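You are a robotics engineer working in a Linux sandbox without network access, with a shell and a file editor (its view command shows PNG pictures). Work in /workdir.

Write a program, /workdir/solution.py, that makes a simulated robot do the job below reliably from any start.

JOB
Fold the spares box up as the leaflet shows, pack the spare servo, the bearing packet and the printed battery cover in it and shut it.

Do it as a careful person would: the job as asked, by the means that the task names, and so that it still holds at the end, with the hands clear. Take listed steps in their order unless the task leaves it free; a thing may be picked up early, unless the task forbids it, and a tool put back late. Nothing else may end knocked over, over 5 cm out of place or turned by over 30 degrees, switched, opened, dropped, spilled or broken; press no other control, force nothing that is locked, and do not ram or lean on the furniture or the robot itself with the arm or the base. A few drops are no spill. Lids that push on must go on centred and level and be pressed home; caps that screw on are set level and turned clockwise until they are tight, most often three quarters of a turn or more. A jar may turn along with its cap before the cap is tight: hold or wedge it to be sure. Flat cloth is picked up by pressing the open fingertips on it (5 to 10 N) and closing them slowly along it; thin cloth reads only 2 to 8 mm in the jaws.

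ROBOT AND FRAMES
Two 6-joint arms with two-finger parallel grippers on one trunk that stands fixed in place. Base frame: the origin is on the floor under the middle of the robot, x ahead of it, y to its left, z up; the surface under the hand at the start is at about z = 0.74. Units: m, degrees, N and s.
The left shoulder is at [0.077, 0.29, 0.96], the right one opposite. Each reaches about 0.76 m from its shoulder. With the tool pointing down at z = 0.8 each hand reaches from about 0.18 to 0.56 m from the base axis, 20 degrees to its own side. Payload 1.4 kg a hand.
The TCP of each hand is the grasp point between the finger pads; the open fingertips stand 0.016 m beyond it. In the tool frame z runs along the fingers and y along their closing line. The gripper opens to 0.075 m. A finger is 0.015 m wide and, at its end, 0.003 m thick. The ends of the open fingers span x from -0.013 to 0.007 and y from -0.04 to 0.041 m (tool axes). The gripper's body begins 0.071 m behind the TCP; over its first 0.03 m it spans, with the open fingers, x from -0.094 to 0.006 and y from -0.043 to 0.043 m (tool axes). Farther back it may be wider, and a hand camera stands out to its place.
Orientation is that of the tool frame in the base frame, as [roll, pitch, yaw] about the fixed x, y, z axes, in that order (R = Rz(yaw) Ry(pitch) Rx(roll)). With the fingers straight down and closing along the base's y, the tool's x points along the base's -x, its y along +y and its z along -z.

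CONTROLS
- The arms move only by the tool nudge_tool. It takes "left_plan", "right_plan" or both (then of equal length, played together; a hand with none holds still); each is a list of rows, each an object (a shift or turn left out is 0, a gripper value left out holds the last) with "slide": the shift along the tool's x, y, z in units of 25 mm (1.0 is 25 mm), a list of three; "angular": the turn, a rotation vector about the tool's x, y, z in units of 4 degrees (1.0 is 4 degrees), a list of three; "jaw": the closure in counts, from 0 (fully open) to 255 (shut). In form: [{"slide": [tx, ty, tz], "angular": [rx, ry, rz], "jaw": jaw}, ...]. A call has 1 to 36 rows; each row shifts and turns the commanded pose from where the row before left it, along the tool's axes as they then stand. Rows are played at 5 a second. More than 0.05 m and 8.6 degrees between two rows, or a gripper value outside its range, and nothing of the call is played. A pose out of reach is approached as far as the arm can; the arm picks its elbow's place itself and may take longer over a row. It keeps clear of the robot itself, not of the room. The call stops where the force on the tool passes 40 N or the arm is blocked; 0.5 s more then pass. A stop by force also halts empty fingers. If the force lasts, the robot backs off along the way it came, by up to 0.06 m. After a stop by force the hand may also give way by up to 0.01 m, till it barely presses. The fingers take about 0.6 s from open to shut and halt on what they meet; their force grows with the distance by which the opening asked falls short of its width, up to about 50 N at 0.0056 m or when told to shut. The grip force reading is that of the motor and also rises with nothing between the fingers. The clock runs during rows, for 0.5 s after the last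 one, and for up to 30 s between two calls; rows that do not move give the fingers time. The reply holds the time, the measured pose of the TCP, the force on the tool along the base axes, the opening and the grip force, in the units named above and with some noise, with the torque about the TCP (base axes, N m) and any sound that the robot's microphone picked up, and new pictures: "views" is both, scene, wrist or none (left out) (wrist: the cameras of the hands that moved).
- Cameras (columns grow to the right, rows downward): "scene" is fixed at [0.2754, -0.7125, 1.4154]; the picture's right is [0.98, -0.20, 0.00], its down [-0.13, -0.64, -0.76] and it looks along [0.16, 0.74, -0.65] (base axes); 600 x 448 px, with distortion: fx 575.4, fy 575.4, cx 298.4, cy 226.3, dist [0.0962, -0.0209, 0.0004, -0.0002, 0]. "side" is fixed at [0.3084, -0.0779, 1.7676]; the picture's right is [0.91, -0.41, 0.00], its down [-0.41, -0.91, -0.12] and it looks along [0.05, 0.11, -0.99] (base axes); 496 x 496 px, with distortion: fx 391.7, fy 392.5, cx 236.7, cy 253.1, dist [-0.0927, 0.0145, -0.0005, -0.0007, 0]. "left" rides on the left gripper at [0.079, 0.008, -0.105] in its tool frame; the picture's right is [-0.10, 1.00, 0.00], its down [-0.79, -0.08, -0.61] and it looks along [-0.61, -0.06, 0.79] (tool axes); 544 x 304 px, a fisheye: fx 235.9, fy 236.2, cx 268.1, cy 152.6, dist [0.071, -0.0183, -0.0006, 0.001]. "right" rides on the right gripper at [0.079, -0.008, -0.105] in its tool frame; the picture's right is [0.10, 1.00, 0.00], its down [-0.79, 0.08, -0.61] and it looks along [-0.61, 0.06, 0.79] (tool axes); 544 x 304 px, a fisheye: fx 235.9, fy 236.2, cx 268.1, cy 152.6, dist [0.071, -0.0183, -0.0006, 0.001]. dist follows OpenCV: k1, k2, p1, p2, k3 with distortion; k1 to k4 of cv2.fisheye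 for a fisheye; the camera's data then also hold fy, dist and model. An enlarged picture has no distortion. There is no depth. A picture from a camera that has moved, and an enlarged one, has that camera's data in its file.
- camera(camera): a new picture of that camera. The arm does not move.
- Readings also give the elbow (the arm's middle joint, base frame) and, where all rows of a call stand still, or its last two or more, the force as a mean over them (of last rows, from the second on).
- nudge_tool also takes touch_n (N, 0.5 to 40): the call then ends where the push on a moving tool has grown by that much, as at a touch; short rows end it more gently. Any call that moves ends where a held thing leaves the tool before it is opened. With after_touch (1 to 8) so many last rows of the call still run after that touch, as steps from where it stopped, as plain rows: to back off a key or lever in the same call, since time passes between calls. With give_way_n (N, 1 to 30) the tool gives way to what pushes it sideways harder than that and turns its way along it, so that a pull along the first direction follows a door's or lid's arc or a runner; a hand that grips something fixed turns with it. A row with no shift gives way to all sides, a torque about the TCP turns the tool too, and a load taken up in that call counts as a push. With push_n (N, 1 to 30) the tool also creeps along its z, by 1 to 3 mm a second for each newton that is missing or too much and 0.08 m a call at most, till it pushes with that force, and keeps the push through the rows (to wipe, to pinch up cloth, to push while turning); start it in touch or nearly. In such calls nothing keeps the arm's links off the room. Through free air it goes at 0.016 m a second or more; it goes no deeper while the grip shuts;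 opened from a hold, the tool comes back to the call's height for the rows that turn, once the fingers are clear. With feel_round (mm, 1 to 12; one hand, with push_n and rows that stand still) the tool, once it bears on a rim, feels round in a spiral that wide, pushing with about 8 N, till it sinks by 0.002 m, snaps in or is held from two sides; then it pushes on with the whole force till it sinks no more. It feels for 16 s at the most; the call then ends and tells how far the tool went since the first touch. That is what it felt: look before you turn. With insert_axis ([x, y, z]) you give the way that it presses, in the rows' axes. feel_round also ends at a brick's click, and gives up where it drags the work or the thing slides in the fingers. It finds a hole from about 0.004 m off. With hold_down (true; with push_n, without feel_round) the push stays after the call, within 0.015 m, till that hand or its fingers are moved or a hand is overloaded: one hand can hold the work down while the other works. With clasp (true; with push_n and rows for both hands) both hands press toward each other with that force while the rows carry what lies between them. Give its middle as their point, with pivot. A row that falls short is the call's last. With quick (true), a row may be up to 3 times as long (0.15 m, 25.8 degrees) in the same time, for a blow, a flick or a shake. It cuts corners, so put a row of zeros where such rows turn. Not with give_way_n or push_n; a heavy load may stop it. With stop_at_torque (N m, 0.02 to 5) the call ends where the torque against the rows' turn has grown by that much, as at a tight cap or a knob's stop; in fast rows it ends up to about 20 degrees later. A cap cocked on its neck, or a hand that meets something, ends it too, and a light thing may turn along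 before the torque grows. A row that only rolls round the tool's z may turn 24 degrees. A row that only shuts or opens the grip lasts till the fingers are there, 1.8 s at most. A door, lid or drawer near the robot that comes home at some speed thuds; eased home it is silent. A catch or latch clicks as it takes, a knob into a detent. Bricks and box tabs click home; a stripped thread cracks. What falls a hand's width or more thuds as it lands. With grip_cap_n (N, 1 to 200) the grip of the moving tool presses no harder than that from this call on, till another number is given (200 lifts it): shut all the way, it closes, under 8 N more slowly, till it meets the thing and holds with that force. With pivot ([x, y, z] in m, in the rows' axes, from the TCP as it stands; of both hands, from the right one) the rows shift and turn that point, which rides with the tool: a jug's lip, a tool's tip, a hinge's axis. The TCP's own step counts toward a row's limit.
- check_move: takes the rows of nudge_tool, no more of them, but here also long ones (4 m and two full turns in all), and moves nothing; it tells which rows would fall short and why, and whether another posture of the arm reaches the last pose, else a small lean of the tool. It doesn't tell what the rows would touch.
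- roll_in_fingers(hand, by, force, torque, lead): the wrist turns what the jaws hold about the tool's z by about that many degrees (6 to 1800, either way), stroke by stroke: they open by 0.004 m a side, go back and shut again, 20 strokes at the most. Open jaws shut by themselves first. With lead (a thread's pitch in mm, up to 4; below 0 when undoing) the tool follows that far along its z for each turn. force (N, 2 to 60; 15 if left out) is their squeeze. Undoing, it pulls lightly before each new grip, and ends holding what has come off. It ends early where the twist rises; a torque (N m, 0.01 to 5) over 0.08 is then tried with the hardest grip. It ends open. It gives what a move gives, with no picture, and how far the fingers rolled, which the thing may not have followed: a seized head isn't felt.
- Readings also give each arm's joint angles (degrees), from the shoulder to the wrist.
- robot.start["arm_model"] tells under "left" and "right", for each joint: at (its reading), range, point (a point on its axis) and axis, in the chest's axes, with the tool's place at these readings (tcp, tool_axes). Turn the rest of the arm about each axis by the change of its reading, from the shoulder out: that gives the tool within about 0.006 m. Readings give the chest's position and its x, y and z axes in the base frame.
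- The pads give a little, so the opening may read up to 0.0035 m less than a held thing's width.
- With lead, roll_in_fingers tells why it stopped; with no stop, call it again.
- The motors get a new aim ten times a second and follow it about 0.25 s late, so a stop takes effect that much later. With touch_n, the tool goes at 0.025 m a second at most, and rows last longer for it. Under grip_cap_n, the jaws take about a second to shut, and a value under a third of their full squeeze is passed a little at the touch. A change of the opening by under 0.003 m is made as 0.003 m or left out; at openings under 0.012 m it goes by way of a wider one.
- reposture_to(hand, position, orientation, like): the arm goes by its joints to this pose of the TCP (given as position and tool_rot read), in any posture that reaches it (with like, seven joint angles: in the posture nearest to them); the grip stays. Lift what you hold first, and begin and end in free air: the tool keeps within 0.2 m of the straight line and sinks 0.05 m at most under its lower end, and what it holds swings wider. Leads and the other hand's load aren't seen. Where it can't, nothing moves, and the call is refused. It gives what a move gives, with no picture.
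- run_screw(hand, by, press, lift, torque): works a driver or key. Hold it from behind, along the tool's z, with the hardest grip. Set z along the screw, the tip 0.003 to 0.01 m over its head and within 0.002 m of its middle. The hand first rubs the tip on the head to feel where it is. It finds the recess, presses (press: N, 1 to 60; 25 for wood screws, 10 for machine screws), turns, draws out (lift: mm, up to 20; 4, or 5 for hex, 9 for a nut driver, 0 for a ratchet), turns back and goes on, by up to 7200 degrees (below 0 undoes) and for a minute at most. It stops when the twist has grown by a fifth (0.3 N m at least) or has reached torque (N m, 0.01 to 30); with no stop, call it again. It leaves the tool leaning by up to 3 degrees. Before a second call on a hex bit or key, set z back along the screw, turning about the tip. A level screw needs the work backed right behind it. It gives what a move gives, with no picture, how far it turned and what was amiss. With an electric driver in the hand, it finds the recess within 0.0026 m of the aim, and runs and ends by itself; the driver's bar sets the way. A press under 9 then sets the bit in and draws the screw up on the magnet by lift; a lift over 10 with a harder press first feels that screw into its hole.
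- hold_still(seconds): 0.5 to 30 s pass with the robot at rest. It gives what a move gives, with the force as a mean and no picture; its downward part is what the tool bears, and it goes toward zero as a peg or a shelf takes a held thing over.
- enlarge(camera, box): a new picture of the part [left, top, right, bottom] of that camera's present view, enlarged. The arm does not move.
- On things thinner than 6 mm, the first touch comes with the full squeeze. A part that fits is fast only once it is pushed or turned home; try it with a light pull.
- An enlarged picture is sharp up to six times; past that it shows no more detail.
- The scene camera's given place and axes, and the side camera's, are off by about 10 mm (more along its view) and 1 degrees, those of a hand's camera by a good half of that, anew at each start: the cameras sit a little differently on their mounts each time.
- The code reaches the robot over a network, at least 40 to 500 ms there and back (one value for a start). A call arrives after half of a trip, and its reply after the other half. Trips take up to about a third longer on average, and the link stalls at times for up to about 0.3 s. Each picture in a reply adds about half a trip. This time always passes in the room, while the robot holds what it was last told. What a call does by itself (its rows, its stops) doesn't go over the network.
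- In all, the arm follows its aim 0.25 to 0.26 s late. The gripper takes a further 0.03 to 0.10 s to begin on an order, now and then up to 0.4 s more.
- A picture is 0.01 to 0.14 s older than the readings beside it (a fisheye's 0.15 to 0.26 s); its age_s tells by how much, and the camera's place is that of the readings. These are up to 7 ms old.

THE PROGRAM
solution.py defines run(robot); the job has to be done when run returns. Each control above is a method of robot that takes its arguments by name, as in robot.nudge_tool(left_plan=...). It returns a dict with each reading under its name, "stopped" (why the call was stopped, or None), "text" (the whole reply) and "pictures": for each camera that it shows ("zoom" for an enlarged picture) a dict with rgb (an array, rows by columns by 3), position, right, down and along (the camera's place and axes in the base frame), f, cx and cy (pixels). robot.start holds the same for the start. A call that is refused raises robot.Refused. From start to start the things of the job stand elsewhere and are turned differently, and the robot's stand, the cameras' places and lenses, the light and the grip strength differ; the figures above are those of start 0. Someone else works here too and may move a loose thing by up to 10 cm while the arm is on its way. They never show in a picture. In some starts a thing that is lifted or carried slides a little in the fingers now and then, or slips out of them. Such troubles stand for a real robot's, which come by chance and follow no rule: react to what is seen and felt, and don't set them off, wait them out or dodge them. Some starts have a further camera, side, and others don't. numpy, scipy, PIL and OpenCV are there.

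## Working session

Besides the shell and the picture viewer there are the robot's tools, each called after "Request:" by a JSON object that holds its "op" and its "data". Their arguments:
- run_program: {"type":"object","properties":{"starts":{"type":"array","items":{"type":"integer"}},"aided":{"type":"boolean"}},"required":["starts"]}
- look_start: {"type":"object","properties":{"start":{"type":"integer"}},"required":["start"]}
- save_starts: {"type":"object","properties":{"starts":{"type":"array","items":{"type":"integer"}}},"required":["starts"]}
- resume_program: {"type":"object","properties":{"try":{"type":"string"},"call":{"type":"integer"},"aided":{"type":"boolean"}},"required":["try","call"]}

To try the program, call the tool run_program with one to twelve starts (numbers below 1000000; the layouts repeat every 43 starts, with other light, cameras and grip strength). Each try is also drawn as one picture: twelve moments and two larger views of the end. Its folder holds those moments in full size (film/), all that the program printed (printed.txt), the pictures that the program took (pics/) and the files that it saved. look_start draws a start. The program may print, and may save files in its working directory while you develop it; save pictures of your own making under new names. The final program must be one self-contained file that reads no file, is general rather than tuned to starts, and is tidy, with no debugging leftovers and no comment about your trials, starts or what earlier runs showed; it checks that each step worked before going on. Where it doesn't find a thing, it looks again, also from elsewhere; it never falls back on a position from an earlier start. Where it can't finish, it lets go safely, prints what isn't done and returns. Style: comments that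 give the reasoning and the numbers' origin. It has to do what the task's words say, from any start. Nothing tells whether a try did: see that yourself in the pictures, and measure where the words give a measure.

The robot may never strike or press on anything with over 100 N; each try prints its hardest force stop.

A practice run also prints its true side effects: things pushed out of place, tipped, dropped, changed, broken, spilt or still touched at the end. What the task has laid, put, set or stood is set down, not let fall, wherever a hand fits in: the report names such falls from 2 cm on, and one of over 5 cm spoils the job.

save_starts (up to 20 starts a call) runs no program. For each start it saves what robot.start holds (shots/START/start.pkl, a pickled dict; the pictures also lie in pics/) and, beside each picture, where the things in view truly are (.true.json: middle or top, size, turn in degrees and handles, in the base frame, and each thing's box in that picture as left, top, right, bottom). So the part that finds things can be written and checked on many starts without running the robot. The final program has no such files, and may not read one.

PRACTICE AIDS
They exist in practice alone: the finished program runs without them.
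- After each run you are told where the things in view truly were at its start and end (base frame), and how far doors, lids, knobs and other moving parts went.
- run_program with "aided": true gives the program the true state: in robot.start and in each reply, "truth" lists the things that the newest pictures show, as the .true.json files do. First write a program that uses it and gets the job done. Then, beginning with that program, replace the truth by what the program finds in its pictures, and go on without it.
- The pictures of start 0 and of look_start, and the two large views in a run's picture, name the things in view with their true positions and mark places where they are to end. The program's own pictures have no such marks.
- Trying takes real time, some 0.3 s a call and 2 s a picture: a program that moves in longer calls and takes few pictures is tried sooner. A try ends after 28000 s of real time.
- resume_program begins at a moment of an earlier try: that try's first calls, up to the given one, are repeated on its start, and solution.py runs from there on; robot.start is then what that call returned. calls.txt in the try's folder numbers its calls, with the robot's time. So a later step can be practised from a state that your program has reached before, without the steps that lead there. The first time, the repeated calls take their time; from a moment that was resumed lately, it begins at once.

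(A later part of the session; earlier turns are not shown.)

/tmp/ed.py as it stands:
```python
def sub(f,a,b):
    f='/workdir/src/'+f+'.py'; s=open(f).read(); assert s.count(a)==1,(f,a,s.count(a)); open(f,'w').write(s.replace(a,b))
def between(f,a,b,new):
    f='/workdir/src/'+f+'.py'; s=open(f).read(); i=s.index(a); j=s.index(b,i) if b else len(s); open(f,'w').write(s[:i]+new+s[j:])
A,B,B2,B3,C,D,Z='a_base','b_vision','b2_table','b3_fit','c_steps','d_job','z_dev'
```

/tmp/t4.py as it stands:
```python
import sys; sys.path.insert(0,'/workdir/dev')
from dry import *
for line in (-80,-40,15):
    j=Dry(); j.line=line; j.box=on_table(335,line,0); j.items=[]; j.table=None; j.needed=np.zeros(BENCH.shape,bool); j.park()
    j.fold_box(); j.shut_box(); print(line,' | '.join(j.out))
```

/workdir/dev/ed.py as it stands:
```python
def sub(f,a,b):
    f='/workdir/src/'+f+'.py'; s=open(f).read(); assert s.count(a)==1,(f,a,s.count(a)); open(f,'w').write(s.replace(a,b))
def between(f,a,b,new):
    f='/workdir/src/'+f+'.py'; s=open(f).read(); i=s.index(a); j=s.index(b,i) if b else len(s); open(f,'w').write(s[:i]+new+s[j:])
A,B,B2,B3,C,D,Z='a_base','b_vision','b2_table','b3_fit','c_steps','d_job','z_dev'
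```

```bash
cd /workdir && cat src/b_vision.py
```

```text
# ------------------------------------------------------------- the box's shape
# Box frame: origin on the table under the middle of the base, u towards the lid, v to the
# left, z up. The outlines were measured in rectified pictures of the flat blank.

CARD = 1.6


def both_halves(half):
    return half + [(u, -v) for u, v in half[::-1]]


def list_panels():
    """name: (parent, a point of the crease, its axis, outline); parents come first."""
    panels = {
        'base': (None, None, None, both_halves([(-62, 86), (62, 86)])),
        'front': ('base', (-62, 0), (0, 1, 0), both_halves([(-116, 87), (-62, 87)])),
        'top': ('front', (-116, 0), (0, 1, 0), both_halves([(-121, 83.7), (-116, 83.7)])),
        'inner': ('top', (-121, 0), (0, 1, 0), both_halves(
            [(-173.5, 30), (-175.3, 32), (-175.3, 63), (-173.5, 65), (-173.5, 81), (-121, 83.7)])),
        'back': ('base', (62, 0), (0, -1, 0), both_halves([(62, 86), (116, 86)])),
        'lid': ('back', (116, 0), (0, -1, 0), both_halves([(116, 82.7), (232.5, 82.7)])),
        'flap': ('lid', (232.5, 0), (0, -1, 0), both_halves([(232.5, 78), (279, 66.5)])),
    }
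    ear = [(59.7, 88), (59.7, 138.5), (99.5, 138.5), (119, 128.5), (119, 88)]
    wing = [(121, 82.4), (122.5, 93), (128, 102), (138, 111), (152, 120), (172, 129.5),
            (209.5, 129.5), (227, 82.4)]
    for name, s in (('left', 1), ('right', -1)):
        side = [(-59.7, 86 * s), (-59.7, 140 * s), (59.7, 140 * s), (59.7, 86 * s)]
        panels[name + ' side'] = ('base', (0, 86 * s), (s, 0, 0), side)
        for end, e in (('front', -1), ('back', 1)):
            panels[f'{name} {end} ear'] = (name + ' side', (59.7 * e, 0), (0, -e, 0),
                                           [(u * e, v * s) for u, v in ear])
        panels[name + ' wing'] = ('lid', (0, 82.4 * s), (s, 0, 0), [(u, v * s) for u, v in wing])
    return panels


PANELS = list_panels()


def fold(angles):
    """Each panel's pose in the box frame, given the creases' angles (flat if left out)."""
    poses = {'base': np.eye(4)}
    for name, (parent, point, axis, _) in PANELS.items():
        if parent:
            poses[name] = poses[parent] @ about((*point, CARD / 2), rot(vec(axis) * angles.get(name, 0)))
    return poses


def inside(outline, points):
    """Which of the points (..., 2) lie within an outline."""
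    x, y = points[..., 0], points[..., 1]
    odd = np.zeros(x.shape, bool)
    for (x0, y0), (x1, y1) in zip(outline, outline[1:] + outline[:1]):
        if y0 != y1:
            odd ^= ((y0 > y) != (y1 > y)) & (x < x0 + (y - y0) * (x1 - x0) / (y1 - y0))
    return odd


def list_rims(spacing=5.0):
    """Points along all panels' rims: their panel's number, flat place and outward normal."""
    owner, points, normals = [], [], []
    for k, (_, _, _, outline) in enumerate(PANELS.values()):
        for a, b in zip(vec(outline), np.roll(vec(outline), -1, 0)):
            length = np.linalg.norm(b - a)
            if length < 9:
                continue
            normal = vec(a[1] - b[1], b[0] - a[0]) / length
            if inside(outline, (a + b) / 2 + normal):
                normal = -normal
            for t in np.linspace(3, length - 3, int(length / spacing)) / length:
                owner.append(k)
                points.append((*(a + t * (b - a)), CARD / 2))
                normals.append((*normal, 0))
    return np.array(owner), vec(points), vec(normals)


RIM_OWNER, RIM_POINT, RIM_NORMAL = list_rims()


def covered(panel_poses, rays):
    """Which rays (..., 3) from a camera meet the card; the poses are in the camera's frame."""
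    hit = np.zeros(rays.shape[:-1], bool)
    for name, M in panel_poses.items():
        eye, d = inv(M)[:3, 3], rays @ M[:3, :3]
        t = (CARD / 2 - eye[2]) / np.where(np.abs(d[..., 2]) < 1e-9, 1e-9, d[..., 2])
        hit |= (t > 0) & inside(PANELS[name][3], eye[:2] + t[..., None] * d[..., :2])
    return hit


# ------------------------------------------------------------------ pictures

def hand_solids(width):
    """Corners of the two fingers and of the gripper's body, in the fingertip frame. A finger
    is a triangular plate, straight on the camera's side, that thickens towards its root."""
    fingers = [vec([(x, s * (width / 2 + y), -z) for z, thick in ((0, 3), (27, 7), (70, 25), (87, 25))
                    for x in (6, -6 - 0.9 * z) for y in (0, thick)]) for s in (1, -1)]
    body = vec([(x, y, z) for x in (6, -94) for y in (-47, -20, 20, 47) for z in (-83, -110)])
    return [*fingers, body]


class Picture:
    """A picture with its lens and pose, and per pixel: warmth, greenness, brightness, R - B."""

    def __init__(self, data, arm=None):
        self.rgb, self.arm = data['rgb'], arm
        self.panels = {}                 # the box's panels in the room, where they are known
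        self.focal = vec(data['f'], data.get('fy', data['f']))
        self.centre = vec(data['cx'], data['cy'])
        self.dist, self.fisheye = data.get('dist'), data.get('model') == 'fisheye'
        axes = Rotation.from_matrix(vec(data['right'], data['down'], data['along']).T).as_matrix()
        self.pose = pose(axes, vec(data['position']) * 1e3)
        self.hand = np.zeros(self.rgb.shape[:2], np.float32)
        if arm:
            self.q, self.reading = arm.q, arm.reading
            self.nominal = inv(arm.reading) @ self.pose
            self.pose = self.pose_with(arm.offset, arm.mount)
            self.hand = self.own_hand(arm.width)
        r, g, b = np.moveaxis(self.rgb.astype(np.float32), 2, 0)
        total = r + g + b + 20
        self.colour = np.dstack([(r - b) / total, (2 * g - r - b) / total, total / 3, r - b])
        self.level = np.median(self.rgb.max(2)[self.hand == 0]) / 255

    def pose_with(self, offset, mount):
        return self.arm.corrected(self.q, self.reading, offset) @ self.nominal @ mount

    def own_hand(self, width):
        """The pixels that the camera's own gripper covers, with 5 pixels to spare."""
        mask = np.zeros(self.rgb.shape[:2], np.uint8)
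        for solid in hand_solids(width)[:3]:
            pixels = self.pixels(apply(inv(self.nominal @ self.arm.mount), solid))
            cv2.fillConvexPoly(mask, cv2.convexHull(pixels.round().astype(np.int32)), 1)
        return cv2.dilate(mask, np.ones((11, 11))).astype(np.float32)

    def bend(self, a):
        """The lens's radial law, of the angle (fisheye) or its tangent."""
        d, a2 = self.dist, np.minimum(a * a, 2.2)
        if d is None:
            return a
        if self.fisheye:
            return a * (1 + a2 * (d[0] + a2 * (d[1] + a2 * (d[2] + a2 * d[3]))))
        return a * (1 + a2 * (d[0] + a2 * (d[1] + a2 * d[4])))

    def pixels(self, X):
        """Pixels of points given in the camera's frame."""
        r = np.maximum(np.hypot(X[..., 0], X[..., 1]), 1e-9)
        a = np.arctan2(r, X[..., 2]) if self.fisheye else r / np.maximum(X[..., 2], 1e-3)
        return X[..., :2] * (self.bend(a) / r)[..., None] * self.focal + self.centre

    def rays(self, pixels):
        """Unit rays, in the camera's frame, through pixels."""
        xy = (pixels - self.centre) / self.focal
        r = np.maximum(np.linalg.norm(xy, axis=-1), 1e-9)
        a = r
        for _ in range(5):
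            a = a * r / self.bend(a)
        a = a if self.fisheye else np.arctan(a)
        return np.concatenate([xy * (np.sin(a) / r)[..., None], np.cos(a)[..., None]], -1)

    def at(self, pixels, image=None):
        """The colour figures at an (n, m, 2) array of pixels; zero outside the picture."""
        p = np.clip(pixels, -9, 9999).astype(np.float32)
        return cv2.remap(self.colour if image is None else image, p[..., 0], p[..., 1], cv2.INTER_LINEAR)

    def seen(self, points):
        """The colour figures at an (n, m, 3) array of points of the room."""
        return self.at(self.pixels(apply(inv(self.pose), points)))

    def shows_card(self, points):
        """Which of the points lie in line with a part of the box."""
        view = inv(self.pose)
        return covered({name: view @ M for name, M in self.panels.items()}, apply(view, points))

    def hsv(self, points):
        """Hue (degrees), saturation and value (0 to 1) at such an array; 0 where it is hidden."""
        pixels = self.pixels(apply(inv(self.pose), points))
        rgb = self.at(pixels, self.rgb) * (self.at(pixels, 1 - self.hand) > 0.99)[..., None]
        return np.moveaxis(cv2.cvtColor(rgb.astype(np.float32) / 255, cv2.COLOR_RGB2HSV), 2, 0)


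def cardness(colour, card):
    """0 to 1: how much a colour is like the card's (warmth, greenness)."""
    off = ((colour[..., 0] - card[0]) / 0.06) ** 4 + ((colour[..., 1] - card[1]) / 0.06) ** 4
    return np.exp(-0.5 * off) * np.clip((colour[..., 2] - 30) / 20, 0, 1)


def rims_in_camera(box, angles):
    """The rim points on the faces that a camera sees, their normals, and the panels' poses."""
    poses = {name: box @ M for name, M in fold(angles).items()}
    M = vec(list(poses.values()))[RIM_OWNER]
    X = np.einsum('nij,nj->ni', M[:, :3, :3], RIM_POINT) + M[:, :3, 3]
    face = M[:, :3, 2] * -np.sign(np.sum(M[:, :3, 2] * X, 1))[:, None]
    return X + face * CARD / 2, np.einsum('nij,nj->ni', M[:, :3, :3], RIM_NORMAL), face, poses


def card_colour(picture, box, angles):
    """The card's colour in this picture: the median of the tan pixels just inside its rims."""
    X, out, _, _ = rims_in_camera(box, angles)
    c = picture.at(picture.pixels(np.stack([X - 10 * out, X - 25 * out]))).reshape(-1, 4)
    c = c[(c[:, 2] > 55) & (c[:, 0] > 0.05) & (c[:, 0] < 0.3) & (np.abs(c[:, 1]) < 0.08)]
    return np.median(c[:, :2], 0) if len(c) > 20 else vec(0.15, 0.01)


def find_edges(picture, box, angles, card, reach):
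    """Looks across the box's expected outline, reach pixels each way, for the step from card
    to grey. Returns the rim points' numbers, the pixels found and the normals there."""
    X, out, face, poses = rims_in_camera(box, angles)
    p = picture.pixels(X)
    along = picture.pixels(X + np.cross(face, out)) - p
    n = along[:, ::-1] * (-1, 1) / (np.linalg.norm(along, axis=1)[:, None] + 1e-9)
    n *= np.sign(np.sum((picture.pixels(X + out) - p) * n, 1))[:, None]
    beyond = picture.rays(p[:, None] + n[:, None] * vec(3, 6)[:, None])
    k = np.nonzero((X[:, 2] > 20) & ~covered(poses, beyond).any(1))[0]
    if not len(k):
        return k, p[k], n[k]
    s = np.arange(-reach - 4, reach + 4.1, 0.5)
    colour = picture.at(p[k, None] + s[:, None] * n[k, None])
    middle = np.arange(8, len(s) - 8)

    def mean(a, first, last):
        return np.mean([a[:, middle + i] for i in range(first, last)], 0)

    like = cardness(colour, card)
    warmth = mean(colour[..., 0], 4, 9)
    # Fingers (dark) and the items (coloured) hide the card: their rims are not its edges.
    grey = (mean(colour[..., 2], 4, 9) > 0.5 * mean(colour[..., 2], -7, -2)) \
        & (warmth < card[0] - 0.07) & (warmth > -0.2)
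    slope = mean(colour[..., 3], -2, 0) - mean(colour[..., 3], 1, 3)
    score = slope * grey * (mean(like, -7, -2) - mean(like, 3, 8) > 0.55)
    score *= 1 - 0.3 * np.abs(s[middle]) / reach
    near = np.clip(score.argmax(1)[:, None] + np.arange(-3, 4), 0, len(middle) - 1)
    weight = np.take_along_axis(slope, near, 1)
    weight = np.maximum(weight - 0.4 * weight.max(1)[:, None], 0) + 1e-6
    shift = np.sum(weight * s[middle][near], 1) / weight.sum(1)
    found = score.max(1) > 3
    return k[found], (p[k] + shift[:, None] * n[k])[found], n[k][found]


def edge_misses(picture, box, angles, edges):
    k, found, n = edges
    return np.sum((picture.pixels(rims_in_camera(box, angles)[0][k]) - found) * n, 1)


def camera_from_blank(picture, box):
    """Where the camera truly was, judged by the flat blank's outline alone; None if unclear."""
    first = inv(picture.pose) @ match_blank([picture], box, 60, 10)[0]
    card, x = card_colour(picture, first, {}), np.zeros(6)
    for reach in (30, 16, 8, 4, 3):
        edges = find_edges(picture, twist(x) @ first, {}, card, reach)
        if len(edges[0]) < 60:
            return None
        x = least_squares(lambda x: np.r_[edge_misses(picture, twist(x) @ first, {}, edges),
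                                          x / vec(60, 60, 60, 15, 15, 15)],
                          x, loss='cauchy', f_scale=max(reach / 6, 0.5)).x
    misses = np.abs(edge_misses(picture, twist(x) @ first, {}, edges))
    return box @ inv(twist(x) @ first) if np.percentile(misses, 75) < 0.6 else None


# The open fingers' outermost corners as the hand's camera sees them, in the fingertip frame.
CORNERS = vec((5.9, -39.8, 0), (5.9, 39.8, 0))


def find_fingertips(pictures):
    """Pixels of the two black fingertips, in the median of several pictures of one hand."""
    grey = np.median([p.colour[..., 2] for p in pictures], 0)
    found = []
    for u, v in pictures[0].pixels(apply(inv(pictures[0].nominal), CORNERS)).astype(int):
        window = cv2.resize(grey[v - 32:v + 44, u - 32:u + 32], None, fx=4, fy=4,
                            interpolation=cv2.INTER_CUBIC)
        dark = window < (np.percentile(window, 5) + np.median(window[:32])) / 2
        labels = cv2.connectedComponents(dark.astype(np.uint8))[1]
        finger = labels == np.bincount(labels[-1], dark[-1]).argmax()
        top = np.argmax(finger.sum(1) >= 6)
        column = np.nonzero(finger[top + 8:top + 16])[1].mean()
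        found.append((column / 4 - 0.4 + u - 32, top / 4 - 0.5 + v - 32))
    return vec(found)


def calibrate(pictures, box):
    """Fits each arm's joint offsets and camera mount, and the blank's place, to pictures of
    the flat blank. Returns the blank's pose and the share of the pictures that agree."""
    arms = list(dict.fromkeys(p.arm for p in pictures))
    own = {arm: [p for p in pictures if p.arm is arm] for arm in arms}
    tips = {arm: find_fingertips(own[arm]) for arm in arms}
    views = [(p, camera_from_blank(p, box)) for p in pictures]
    views = [(p, inv(box) @ camera) for p, camera in views if camera is not None]

    def parts(x):
        return ({arm: (x[12 * i:12 * i + 6], twist(x[12 * i + 6:12 * i + 12]))
                 for i, arm in enumerate(arms)}, box @ twist([x[-3], x[-2], 0, 0, 0, x[-1]]))

    def view_misses(x):
        errors, blank = parts(x)
        to_tip = {arm: inv(own[arm][0].nominal @ errors[arm][1]) for arm in arms}
        # The arms repeat a pose to about 1.2 mm and 0.25 degrees.
        return vec([gap(p.pose_with(*errors[p.arm]) @ to_tip[p.arm], blank @ camera @ to_tip[p.arm])
                    for p, camera in views]) / vec(1.2, 1.2, 1.2, 0.25, 0.25, 0.25)

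    def misses(x):
        errors, _ = parts(x)
        fingers = [own[arm][0].pixels(apply(inv(own[arm][0].nominal @ errors[arm][1]), CORNERS))
                   - tips[arm] for arm in arms]
        # Expected sizes, from the task's figures: joints 2.5 degrees, mount 6 mm and 0.5 degrees.
        prior = x[:-3] / np.tile([2.5] * 6 + [6] * 3 + [0.5] * 3, len(arms))
        return np.r_[view_misses(x).ravel(), np.ravel(fingers) / 0.5, prior, x[-3:] / 100]

    if any(sum(p.arm is arm for p, _ in views) < 3 for arm in arms):
        return box, 0.0
    x = least_squares(misses, np.zeros(12 * len(arms) + 3), loss='soft_l1').x
    errors, blank = parts(x)
    for arm in arms:
        arm.calibrate(*errors[arm])
    for p in pictures:
        p.pose = p.pose_with(*errors[p.arm])
    return blank, np.sum(np.abs(view_misses(x)).max(1) < 4) / len(pictures)
```

```bash
cd /workdir && cat src/b2_table.py; ls /tmp/ed.py /tmp/t4.py; nproc
```

```text
# -------------------------------------------------------- what lies on the table

class Grid:
    """Square cells over a part of the table; rows run along x and columns along y."""

    def __init__(self, centre, half, cell):
        self.cell, self.origin = cell, vec(centre) - half
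        self.shape = tuple((2 * np.broadcast_to(half, 2) / cell).astype(int) + 1)
        self.points = np.moveaxis(np.indices(self.shape), 0, 2) * cell + self.origin

    def room(self, height):
        return np.dstack([self.points, np.full(self.shape, TABLE + height)])

    def draw(self, outlines):
        """The cells within any of the convex outlines."""
        mask = np.zeros(self.shape, np.uint8)
        for outline in outlines:
            cells = (vec(outline)[:, :2] - self.origin)[:, ::-1] / self.cell
            cv2.fillConvexPoly(mask, cv2.convexHull((cells * 16).round().astype(np.int32)), 1, shift=4)
        return mask > 0

    def meets(self, mask, outlines):
        return (self.draw(outlines) & mask).any()

    def grow(self, mask, by):
        return cv2.distanceTransform((~mask).astype(np.uint8), cv2.DIST_L2, 5) <= by / self.cell

    def match(self, evidence, template):
        """The best score of a template that is centred on its own origin, and where that is."""
        scores = cv2.matchTemplate(evidence.astype(np.float32), template.astype(np.float32), cv2.TM_CCORR)
        i = np.unravel_index(scores.argmax(), scores.shape)
        return scores[i] / np.abs(template).sum(), self.origin + (i + vec(template.shape) // 2) * self.cell


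def oblong(length, width, u=0, v=0):
    return [(u + a * length / 2, v + b * width / 2) for a, b in ((1, 1), (1, -1), (-1, -1), (-1, 1))]


def laid(M, outline, height=0):
    return apply(M, [(*p, height) for p in outline])


def blank_outlines(box):
    return [laid(box, panel[3]) for panel in PANELS.values()]


def match_blank(pictures, near, reach, turn):
    """The flat blank's pose, within reach mm and turn degrees of `near`, and a score up to 1."""
    grid, own = Grid(near[:2, 3], 310 + reach, 4), Grid((0, 0), 308, 4)
    evidence = np.zeros(grid.shape)
    for picture in pictures:
        warmth, green, bright, _ = np.moveaxis(picture.seen(grid.room(CARD)), 2, 0)
        known = (bright > 70) & (np.abs(green) < 0.08) & (np.abs(warmth - 0.07) < 0.2)
        if known.sum() > 500:
            # Only tan card and grey table are left; the light's cast shifts both alike.
            middle = np.mean(np.percentile(warmth[known], (10, 95)))
            evidence += np.clip((warmth - middle) / 0.04, -1, 1) * known
    found = []
    for yaw in yaw_of(near) + np.arange(-turn, turn + 1, 2):
        card = own.grow(own.draw(blank_outlines(pose(Rz(yaw)))), 0)
        rim = card & own.grow(~card, 30)
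        score, place = grid.match(np.clip(evidence, -1, 1), rim * 1.0 - (own.grow(card, 24) & ~card))
        found.append((score, *place, yaw))
    score, *place = max(found)
    return on_table(*place), score


class Item:
    """A thing to pack: a coloured block whose length lies along its own x."""

    def __init__(self, name, size, hues, saturation, widths, slot, label=None, tabs=None, pales=False):
        self.name, self.size, self.hues, self.saturation = name, size, hues, saturation
        self.label, self.tabs, self.pales = label, tabs, pales
        self.widths, self.turn, self.slot = widths, max(widths), slot
        self.pose = None

    def outlines(self, M):
        return [laid(M, outline) for outline in (oblong(*self.size[:2]), self.tabs) if outline]

    def evidence(self, picture, grid):
        """+1 where the cells have the item's colour, -1 where not, 0 where they are hidden."""
        points = grid.room(self.size[2])
        hue, saturation, value = picture.hsv(points)
        own = ((hue - self.hues[0]) % 360 < self.hues[1] - self.hues[0]) \
            & (saturation > self.saturation) & (value > 0.14)
        if self.pales:
            # Blur and glare turn orange to tan, and shade turns tan card to a dark orange.
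            own = np.where(grid.grow(picture.shows_card(points), 8), own & (value > picture.level),
                           own | (np.abs(hue - 32) < 20) & (saturation > np.where(value > 0.9, 0.1, 0.27)) & (value > 0.3))
        if not self.label:               # close over print and slots
            own = ~grid.grow(~grid.grow(own, 6), 6)
        return np.where(own, 1.0, -1.0 * (value > 0.14))

    def template(self, yaw, eye, grid):
        """How it looks in the plane of its top, from a camera at `eye` beside and above it."""
        M, height = pose(Rz(yaw)), self.size[2]

        def sunk(points, depth):
            return points + (eye - points) * depth / (eye[2] - height + depth)

        top = laid(M, oblong(*self.size[:2]))
        shape = grid.draw([np.r_[top, sunk(top, height)]]
                          + ([np.r_[sunk(laid(M, self.tabs), 2), sunk(laid(M, self.tabs), height - 2)]]
                             if self.tabs else []))
        label = grid.draw([laid(M, self.label)] if self.label else [])
        return 2.0 * (shape & ~label) - grid.grow(shape, 7)

    def match(self, picture, near, reach):
        """The best score (1 is perfect) and pose within reach mm of a point."""
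        eye = picture.pose[:3, 3] - (*near, TABLE)
        best = (-1, near, 0)
        for cell, yaws in ((2, np.arange(0, 360 if self.label else 180, 10)), (0.8, np.arange(-6, 7, 1.5))):
            grid, own = Grid(best[1], 64 + reach, cell), Grid((0, 0), 64, cell)
            evidence = self.evidence(picture, grid)
            best = max(((*grid.match(evidence, self.template(yaw, eye, own)), yaw) for yaw in best[2] + yaws),
                       key=lambda found: found[0])
            reach = 4
        return best[0], on_table(*best[1], best[2])

    def search(self, picture, allowed):
        """Scores and poses of all patches of about its colour and size."""
        own = BENCH.grow((self.evidence(picture, BENCH) > 0) & allowed, 3).astype(np.uint8)
        _, _, stats, centres = cv2.connectedComponentsWithStats(own)
        share = stats[:, cv2.CC_STAT_AREA] * BENCH.cell ** 2 / np.prod(self.size[:2])
        return [self.match(picture, BENCH.origin + centre[::-1] * BENCH.cell, 16)
                for centre in centres[(share > 0.5) & (share < 3.5)]]


def list_items():
    """Sizes and colours as measured in the hand cameras' pictures, and each one's width in the
    jaws by the hand's turn against it. They lie side by side in the box, at v = slot; the middle
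    one goes in held by its ends (turn 90), where the fingers have room."""
    return [Item('battery cover', (72, 44, 18), (-15, 11), 0.5, {0: 44}, -47),
            Item('servo', (41, 36, 20), (200, 245), 0.4, {0: 40}, 48, oblong(35, 19, 0, -4.5), oblong(54, 3, 0, 7.5)),
            Item('bearing packet', (56, 38, 18), (14, 30), 0.52, {0: 38, 90: 56}, 0, pales=True)]


BENCH = Grid((460, 0), vec(320, 480), 3)     # all of the table that the hands can reach


def locate(item, pictures, allowed, least=0.55):
    """Gives an item the pose within the allowed cells that fits best; False if none fits well."""
    found = [(score - np.linalg.norm(picture.pose[:3, 3] - M[:3, 3]) / 2000, score, M)
             for picture in pictures for score, M in item.search(picture, allowed) if score > least]
    if found:                            # among good fits the nearest camera's is the most exact
        _, item.score, item.pose = max(found, key=lambda f: f[0])
    return bool(found)


def free_table(pictures, box, items):
    """The cells of bare table around the flat blank, counting it and the items as bare.

    The table is plain grey: any edge or colour belongs to a thing or to the table's rim."""
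    card = BENCH.grow(BENCH.draw(blank_outlines(box)), 9)
    feet = [foot for item in items for foot in item.outlines(item.pose)]
    busy, weights = np.zeros(BENCH.shape), np.zeros(BENCH.shape)
    for picture in pictures:
        eye = picture.pose[:3, 3]
        _, saturation, value = picture.hsv(BENCH.room(0))
        shapes = [np.r_[foot, eye + (foot - eye) * (eye[2] - TABLE) / (eye[2] - TABLE - 20)] for foot in feet]
        known = ~BENCH.grow(value < 0.06, 9) & ~card & ~BENCH.grow(BENCH.draw(shapes), 18)
        steep = np.hypot(*np.gradient(cv2.GaussianBlur(np.log(value + 0.05), (0, 0), 0.7)))
        weight = known * (np.linalg.norm(BENCH.room(0) - eye, axis=2) / 300) ** -5
        busy += weight * np.maximum(steep / 0.045, saturation / 0.27)
        weights += weight
    busy = busy > weights
    # Specks under 300 mm2 are shadows' edges.
    _, labels, stats, _ = cv2.connectedComponentsWithStats(busy.astype(np.uint8))
    busy &= stats[labels, cv2.CC_STAT_AREA] * BENCH.cell ** 2 > 300
    # Gaps under 24 mm are closed, so that the inside of a tray does not count as table.
    labels = cv2.connectedComponents((~BENCH.grow(busy, 12)).astype(np.uint8), connectivity=4)[1]
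    return BENCH.grow(labels == np.bincount(labels[card]).argmax(), 10)
/tmp/ed.py
/tmp/t4.py
2
```

```bash
cd /workdir && for s in 13 2 14 3; do echo "# $s"; grep -E " grip| set down|hold " runs/073_start$s/log.txt | sed -e "s/  */ /g" -e "s/\.\([] ]\)/\1/g" -e 's/\[ /[/g' | cut -c1-130 | head -14; done; grep -n reposture runs/073_start13/calls.txt | head -5 | cut -c1-300; grep -n reposture runs/073_start2/calls.txt | head -8 | cut -c1-200
```

```text
# 13
29 grip |L[35 204 2] w56 F[-2 1 1]
33 set down |L[-24 229 4] w56 F[0 -0 1]
51 hold |L[0 47 -3] lag[8 -7 3] w57 F[-3 1 28]
71 hold |R[-1 -45 -2] lag[10 5 2] w57 F[-1 -2 27]
143 hold |L[105 44 -1] lag[7 -5 1] w30 F[-2 1 27]
164 hold db[3 2 -1] |R[104 -45 -3] lag[6 4 3] w30 F[-2 -1 26]
222 grip db[2 1 -0] |L[90 181 0] lag[4 -3 5] w38 F[-2 0 2]
226 set down db[2 1 -0] |L[94 192 2] w38 F[-0 -0 0]
255 hold bk-0 fl24 db[4 3 1] |L[150 33 -3] lag[8 -7 3] w30 F[0 1 26]
269 hold fl42 db[-2 -1 1] |L[163 47 -3] lag[10 -8 3] w57 F[2 1 26]
284 hold db[-2 -1 1] |R[162 -44 -1] lag[9 4 1] w57 F[2 -0 28]
320 grip |R[-88 -277 2] lag[6 1 3] w44 F[1 -0 2]
324 set down bk31 |R[2 -46 10] w44 F[1 0 5]
339 grip |L[-110 154 1] lag[4 -5 4] w41 F[1 0 1]
# 2
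45 grip |L[-99 153 3] w41 F[-2 -0 1]
49 set down |L[75 176 3] w41 F[1 -1 0]
70 grip |R[-13 -188 1] w44 F[-0 0 0]
74 set down |R[-13 -189 3] w44 F[-0 0 -0]
85 hold |L[1 46 -3] lag[8 -6 3] w57 F[-1 1 27]
105 hold |R[2 -50 -3] lag[6 9 3] w57 F[-2 -0 28]
177 hold |L[107 43 -1] lag[4 -4 1] w30 F[-2 1 26]
198 hold |R[106 -46 -1] lag[5 6 1] w30 F[-3 -2 26]
268 hold bk-0 fl31 db[3 0 1] |L[151 30 -1] lag[6 -2 1] w30 F[1 1 26]
282 hold fl41 db[-2 -2 1] |L[166 43 -0] lag[7 -3 0] w56 F[1 1 26]
297 hold db[-2 -2 1] |R[165 -46 -2] lag[6 6 2] w57 F[0 -2 26]
333 grip bk30 |R[-61 -195 2] w43 F[-0 0 2]
337 set down |R[6 -45 10] w43 F[0 2 3]
352 grip |L[23 197 4] w40 F[-1 2 2]
# 14
29 grip |L[-118 133 2] w41 F[-0 1 0]
33 set down |L[-72 178 3] w41 F[0 0 -0]
50 hold db[3 0 -0] |L[-1 44 -2] lag[8 -4 2] w56 F[-2 2 26]
70 hold db[2 1 -0] |R[2 -48 -2] lag[6 6 2] w56 F[-1 -1 28]
142 hold |L[107 42 -3] w30 F[1 -0 22]
163 hold db[3 1 -0] |R[104 -44 -2] lag[5 4 2] w30 F[-0 -2 26]
236 hold bk-0 fl26 db[2 -0 -0] |L[154 33 -2] w30 F[1 -1 23]
250 hold fl39 db[-2 -1 -0] |L[163 46 -2] lag[9 -4 2] w57 F[-0 -0 25]
265 hold db[-1 -2 0] |L[165 44 -1] lag[6 -3 1] w55 F[3 0 25]
280 hold db[-1 -3 1] |R[162 -46 -1] lag[9 6 1] w57 F[-1 -2 26]
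316 grip |R[-112 -210 3] w44 F[-0 0 2]
320 set down bk30 |R[2 -48 10] w44 F[0 1 2]
335 grip |L[-65 217 3] w41 F[-1 0 1]
339 set down |L[2 50 9] w41 F[-1 0 0]
# 3
37 hold db[2 -0 -0] |L[-2 45 -3] lag[10 -4 3] w57 F[-1 1 27]
57 hold db[2 -0 -0] |R[1 -47 -4] lag[7 8 4] w56 F[-2 -2 25]
97 hold db[2 1 -0] |R[1 -47 -3] lag[6 7 3] w57 F[-1 -2 25]
161 hold db[2 1 0] |L[104 42 -4] lag[6 -3 4] w30 F[1 -0 24]
182 hold db[2 2 -0] |R[106 -48 -1] lag[4 6 1] w30 F[0 -1 27]
252 hold bk-0 lid4 fl15 db[5 -1 0] |L[147 31 -2] lag[9 -2 2] w30 F[-1 2 26]
266 hold fl37 |L[162 43 -2] lag[8 -4 2] w56 F[2 -0 24]
281 hold |R[162 -49 -3] lag[9 8 3] w56 F[1 -2 27]
317 grip |R[-125 -192 2] lag[5 3 3] w44 F[1 1 2]
321 set down bk31 |R[3 -46 10] w44 F[-2 0 2]
336 grip |L[-114 247 3] lag[4 -2 2] w40 F[1 -0 0]
340 set down |L[-0 48 10] w40 F[-0 -1 1]
355 grip |L[-6 251 2] lag[5 -0 3] w56 F[1 0 1]
359 set down |L[1 2 8] w56 F[0 0 2]
11:11 33.1 s reposture_to
19:19 57.2 s reposture_to
416:416 1105.9 s reposture_to
418:418 1110.7 s reposture_to
11:11 29.3 s reposture_to
19:19 51.1 s reposture_to
36:36 93.3 s reposture_to
38:38 96.5 s reposture_to
```

```bash
cd /workdir && for s in 13 2 14 3 5 9 11 8; do echo "# $s $(grep -E 'Lw|Rw' runs/073_start$s/log.txt | grep -oE '^[0-9]+ [a-zA-Z]+|[LR]w=?-?[0-9]+(\([0-9]+\))?' | tr '\n' ' ' | cut -c1-420)"; done; sed -n '/== packed/,$p' runs/073_start13/log.txt | sed -e "s/  */ /g" -e "s/\.\([] ]\)/\1/g" -e 's/\[ /[/g' | cut -c1-170 | head -12;  sed -n '/== packed/,$p' runs/073_start14/log.txt | sed -e "s/  */ /g" -e "s/\.\([] ]\)/\1/g" -e 's/\[ /[/g' | cut -c1-170 | head -22
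```

```text
# 13 274 stroke Rw24 275 most Rw172 276 folded Rw94 280 LOOK Rw=93 Lw1 289 stroke Lw23 290 most Lw172 291 folded Lw88 295 LOOK Lw=88 420 LOOK Lw=89 Rw=91 421 LOOK Lw=89 Rw=91 422 LOOK Lw=89 Rw=91 423 LOOK Lw=-28(87) Rw=87(93) 
# 2 287 stroke Rw28 288 most Rw172 289 folded Rw93 293 LOOK Rw=93 302 stroke Lw39 303 most Lw172 304 folded Lw95 308 LOOK Lw=94 
# 14 255 stroke Rw3 261 LOOK Rw=9(3) 270 stroke Rw41 271 most Rw172 272 folded Rw95 276 LOOK Rw=93 285 stroke Lw28 286 most Lw172 287 folded Lw93 291 LOOK Lw=91 
# 3 271 stroke Rw29 272 most Rw172 273 folded Rw89 277 LOOK Rw=88 286 stroke Lw35 287 most Lw172 288 folded Lw91 292 LOOK Lw=91 524 down Rw86 538 on Lw89 552 LOOK Rw95 553 LOOK Lw=83(88) Rw=100(95) 554 LOOK Lw=83(88) Rw=86(95) 555 LOOK Lw=82(88) Rw=84(95) 556 LOOK Lw=92 Rw=82(95) 
# 5 291 stroke Rw34 292 most Rw172 293 folded Rw91 297 LOOK Rw=88 306 stroke Lw24 307 most Lw172 308 folded Lw94 312 LOOK Lw=94 
# 9 184 turned Lw1 345 stroke Rw24 346 most Rw172 347 folded Rw93 351 LOOK Rw=91 360 stroke Lw27 361 most Lw172 362 folded Lw91 366 LOOK Lw=91 
# 11 264 stroke Rw23 265 most Rw172 266 folded Rw92 270 LOOK Rw=91 298 stroke Lw32 299 most Lw172 300 folded Lw94 304 LOOK Lw=92 
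# 8 214 wall Lw1 358 stroke Rw38 359 most Rw172 360 folded Rw89 364 LOOK Rw=86 373 stroke Lw22 374 most Lw172 375 folded Lw95 379 LOOK Lw=96 
== packed 395 t=1043.1
397 held |L[-67 -53 43] w0 F[-1 1 1]
400 chain bk74 lid5 db[-4 5 2] |R[104 -69 142] w0 F[4 -0 -2] |L[-66 -58 43] w0 F[-0 1 1]
401 over bk90 lid36 db[-6 6 2] |R[15 -64 125] lag[-14 -1 -13] w0 F[7 -2 5] |L[-64 -59 43] w0 F[-2 2 1]
403 down bk70 lid22 db[-56 30 -28] |R[85 -57 105] w0 F[1 -0 -0]
404 LOOK m0.35 lid=61(22) fl=36(42) ; db[-113 62 -46]
 REACH 405 right miss 58 elbow 45 q[12 68 44 85 41 -30]
407 touch r-13 off-69 end[149 185] P[94 113] Q[112 137] bk44 lid17 db[-113 62 -46]
 REACH 408 right miss 59 elbow 42 q[12 67 42 87 38 -27]
 REACH 409 right miss 55 elbow 5 q[19 76 24 80 48 -15]
 NOTE 409 right hand out of reach, : row 6 (row 6: the arm would meet the other arm; short by 0.007 m and 1.0 degrees)
 BACK OFF ['tuck_flap', 'move'] out of reach
== packed 391 t=931.3
393 held |L[-70 -55 43] w0 F[-0 1 1]
396 chain bk74 lid5 db[-1 6 1] |R[105 -67 145] lag[-5 1 0] w0 F[3 -1 -1] |L[-67 -60 44] w0 F[-1 0 1]
397 over bk90 lid53 db[-1 6 1] |R[-3 -65 107] lag[0 1 5] w0 F[2 -1 0] |L[-67 -60 44] w0 F[-2 2 1]
399 down lid58 db[-1 6 1] |R[-6 -65 102] lag[-0 2 5] w0 F[4 -1 -1]
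400 LOOK m0.04 lid=60 fl=34(38) ; db[2 -0 -1]
403 touch r33 off8 end[-83 106] P[-72 116] Q[-46 139] fl45 db[2 -0 -1]
406 backed r33 off8 end[-83 97] P[-73 109] Q[-47 132] lid61 fl50 db[2 -0 -1]
407 32 75 r30 off6 end[-77 77] P[-68 92] Q[-42 115] lid65 fl68 db[2 -0 -1]
408 33 92 r27 off5 end[-67 68] P[-59 86] Q[-33 109] bk86 lid68 fl81 db[2 -0 -1]
409 32 103 r25 off3 end[-56 64] P[-51 85] Q[-26 108] fl95 db[2 -0 -1]
410 28 106 r26 off3 end[-52 60] P[-50 81] Q[-25 105] fl100 db[2 -0 -1]
411 23 101 r19 off3 end[-53 45] P[-52 72] Q[-31 92] lid75 db[2 1 -1]
413 on lid r13 off5 end[-56 38] P[-55 72] Q[-34 92] lid79 fl96 db[5 1 -2]
415 LOOK m0.05 lid=77 fl=108(96) ;
416 pressed r-122 off-30 end[-55 10] P[-18 177] Q[-18 177] lid92 fl88
420 LOOK m0.03 bk=88 lid=89 fl=100(88) ;
== shut 421 t=1015.0
DONE
real 1430
```

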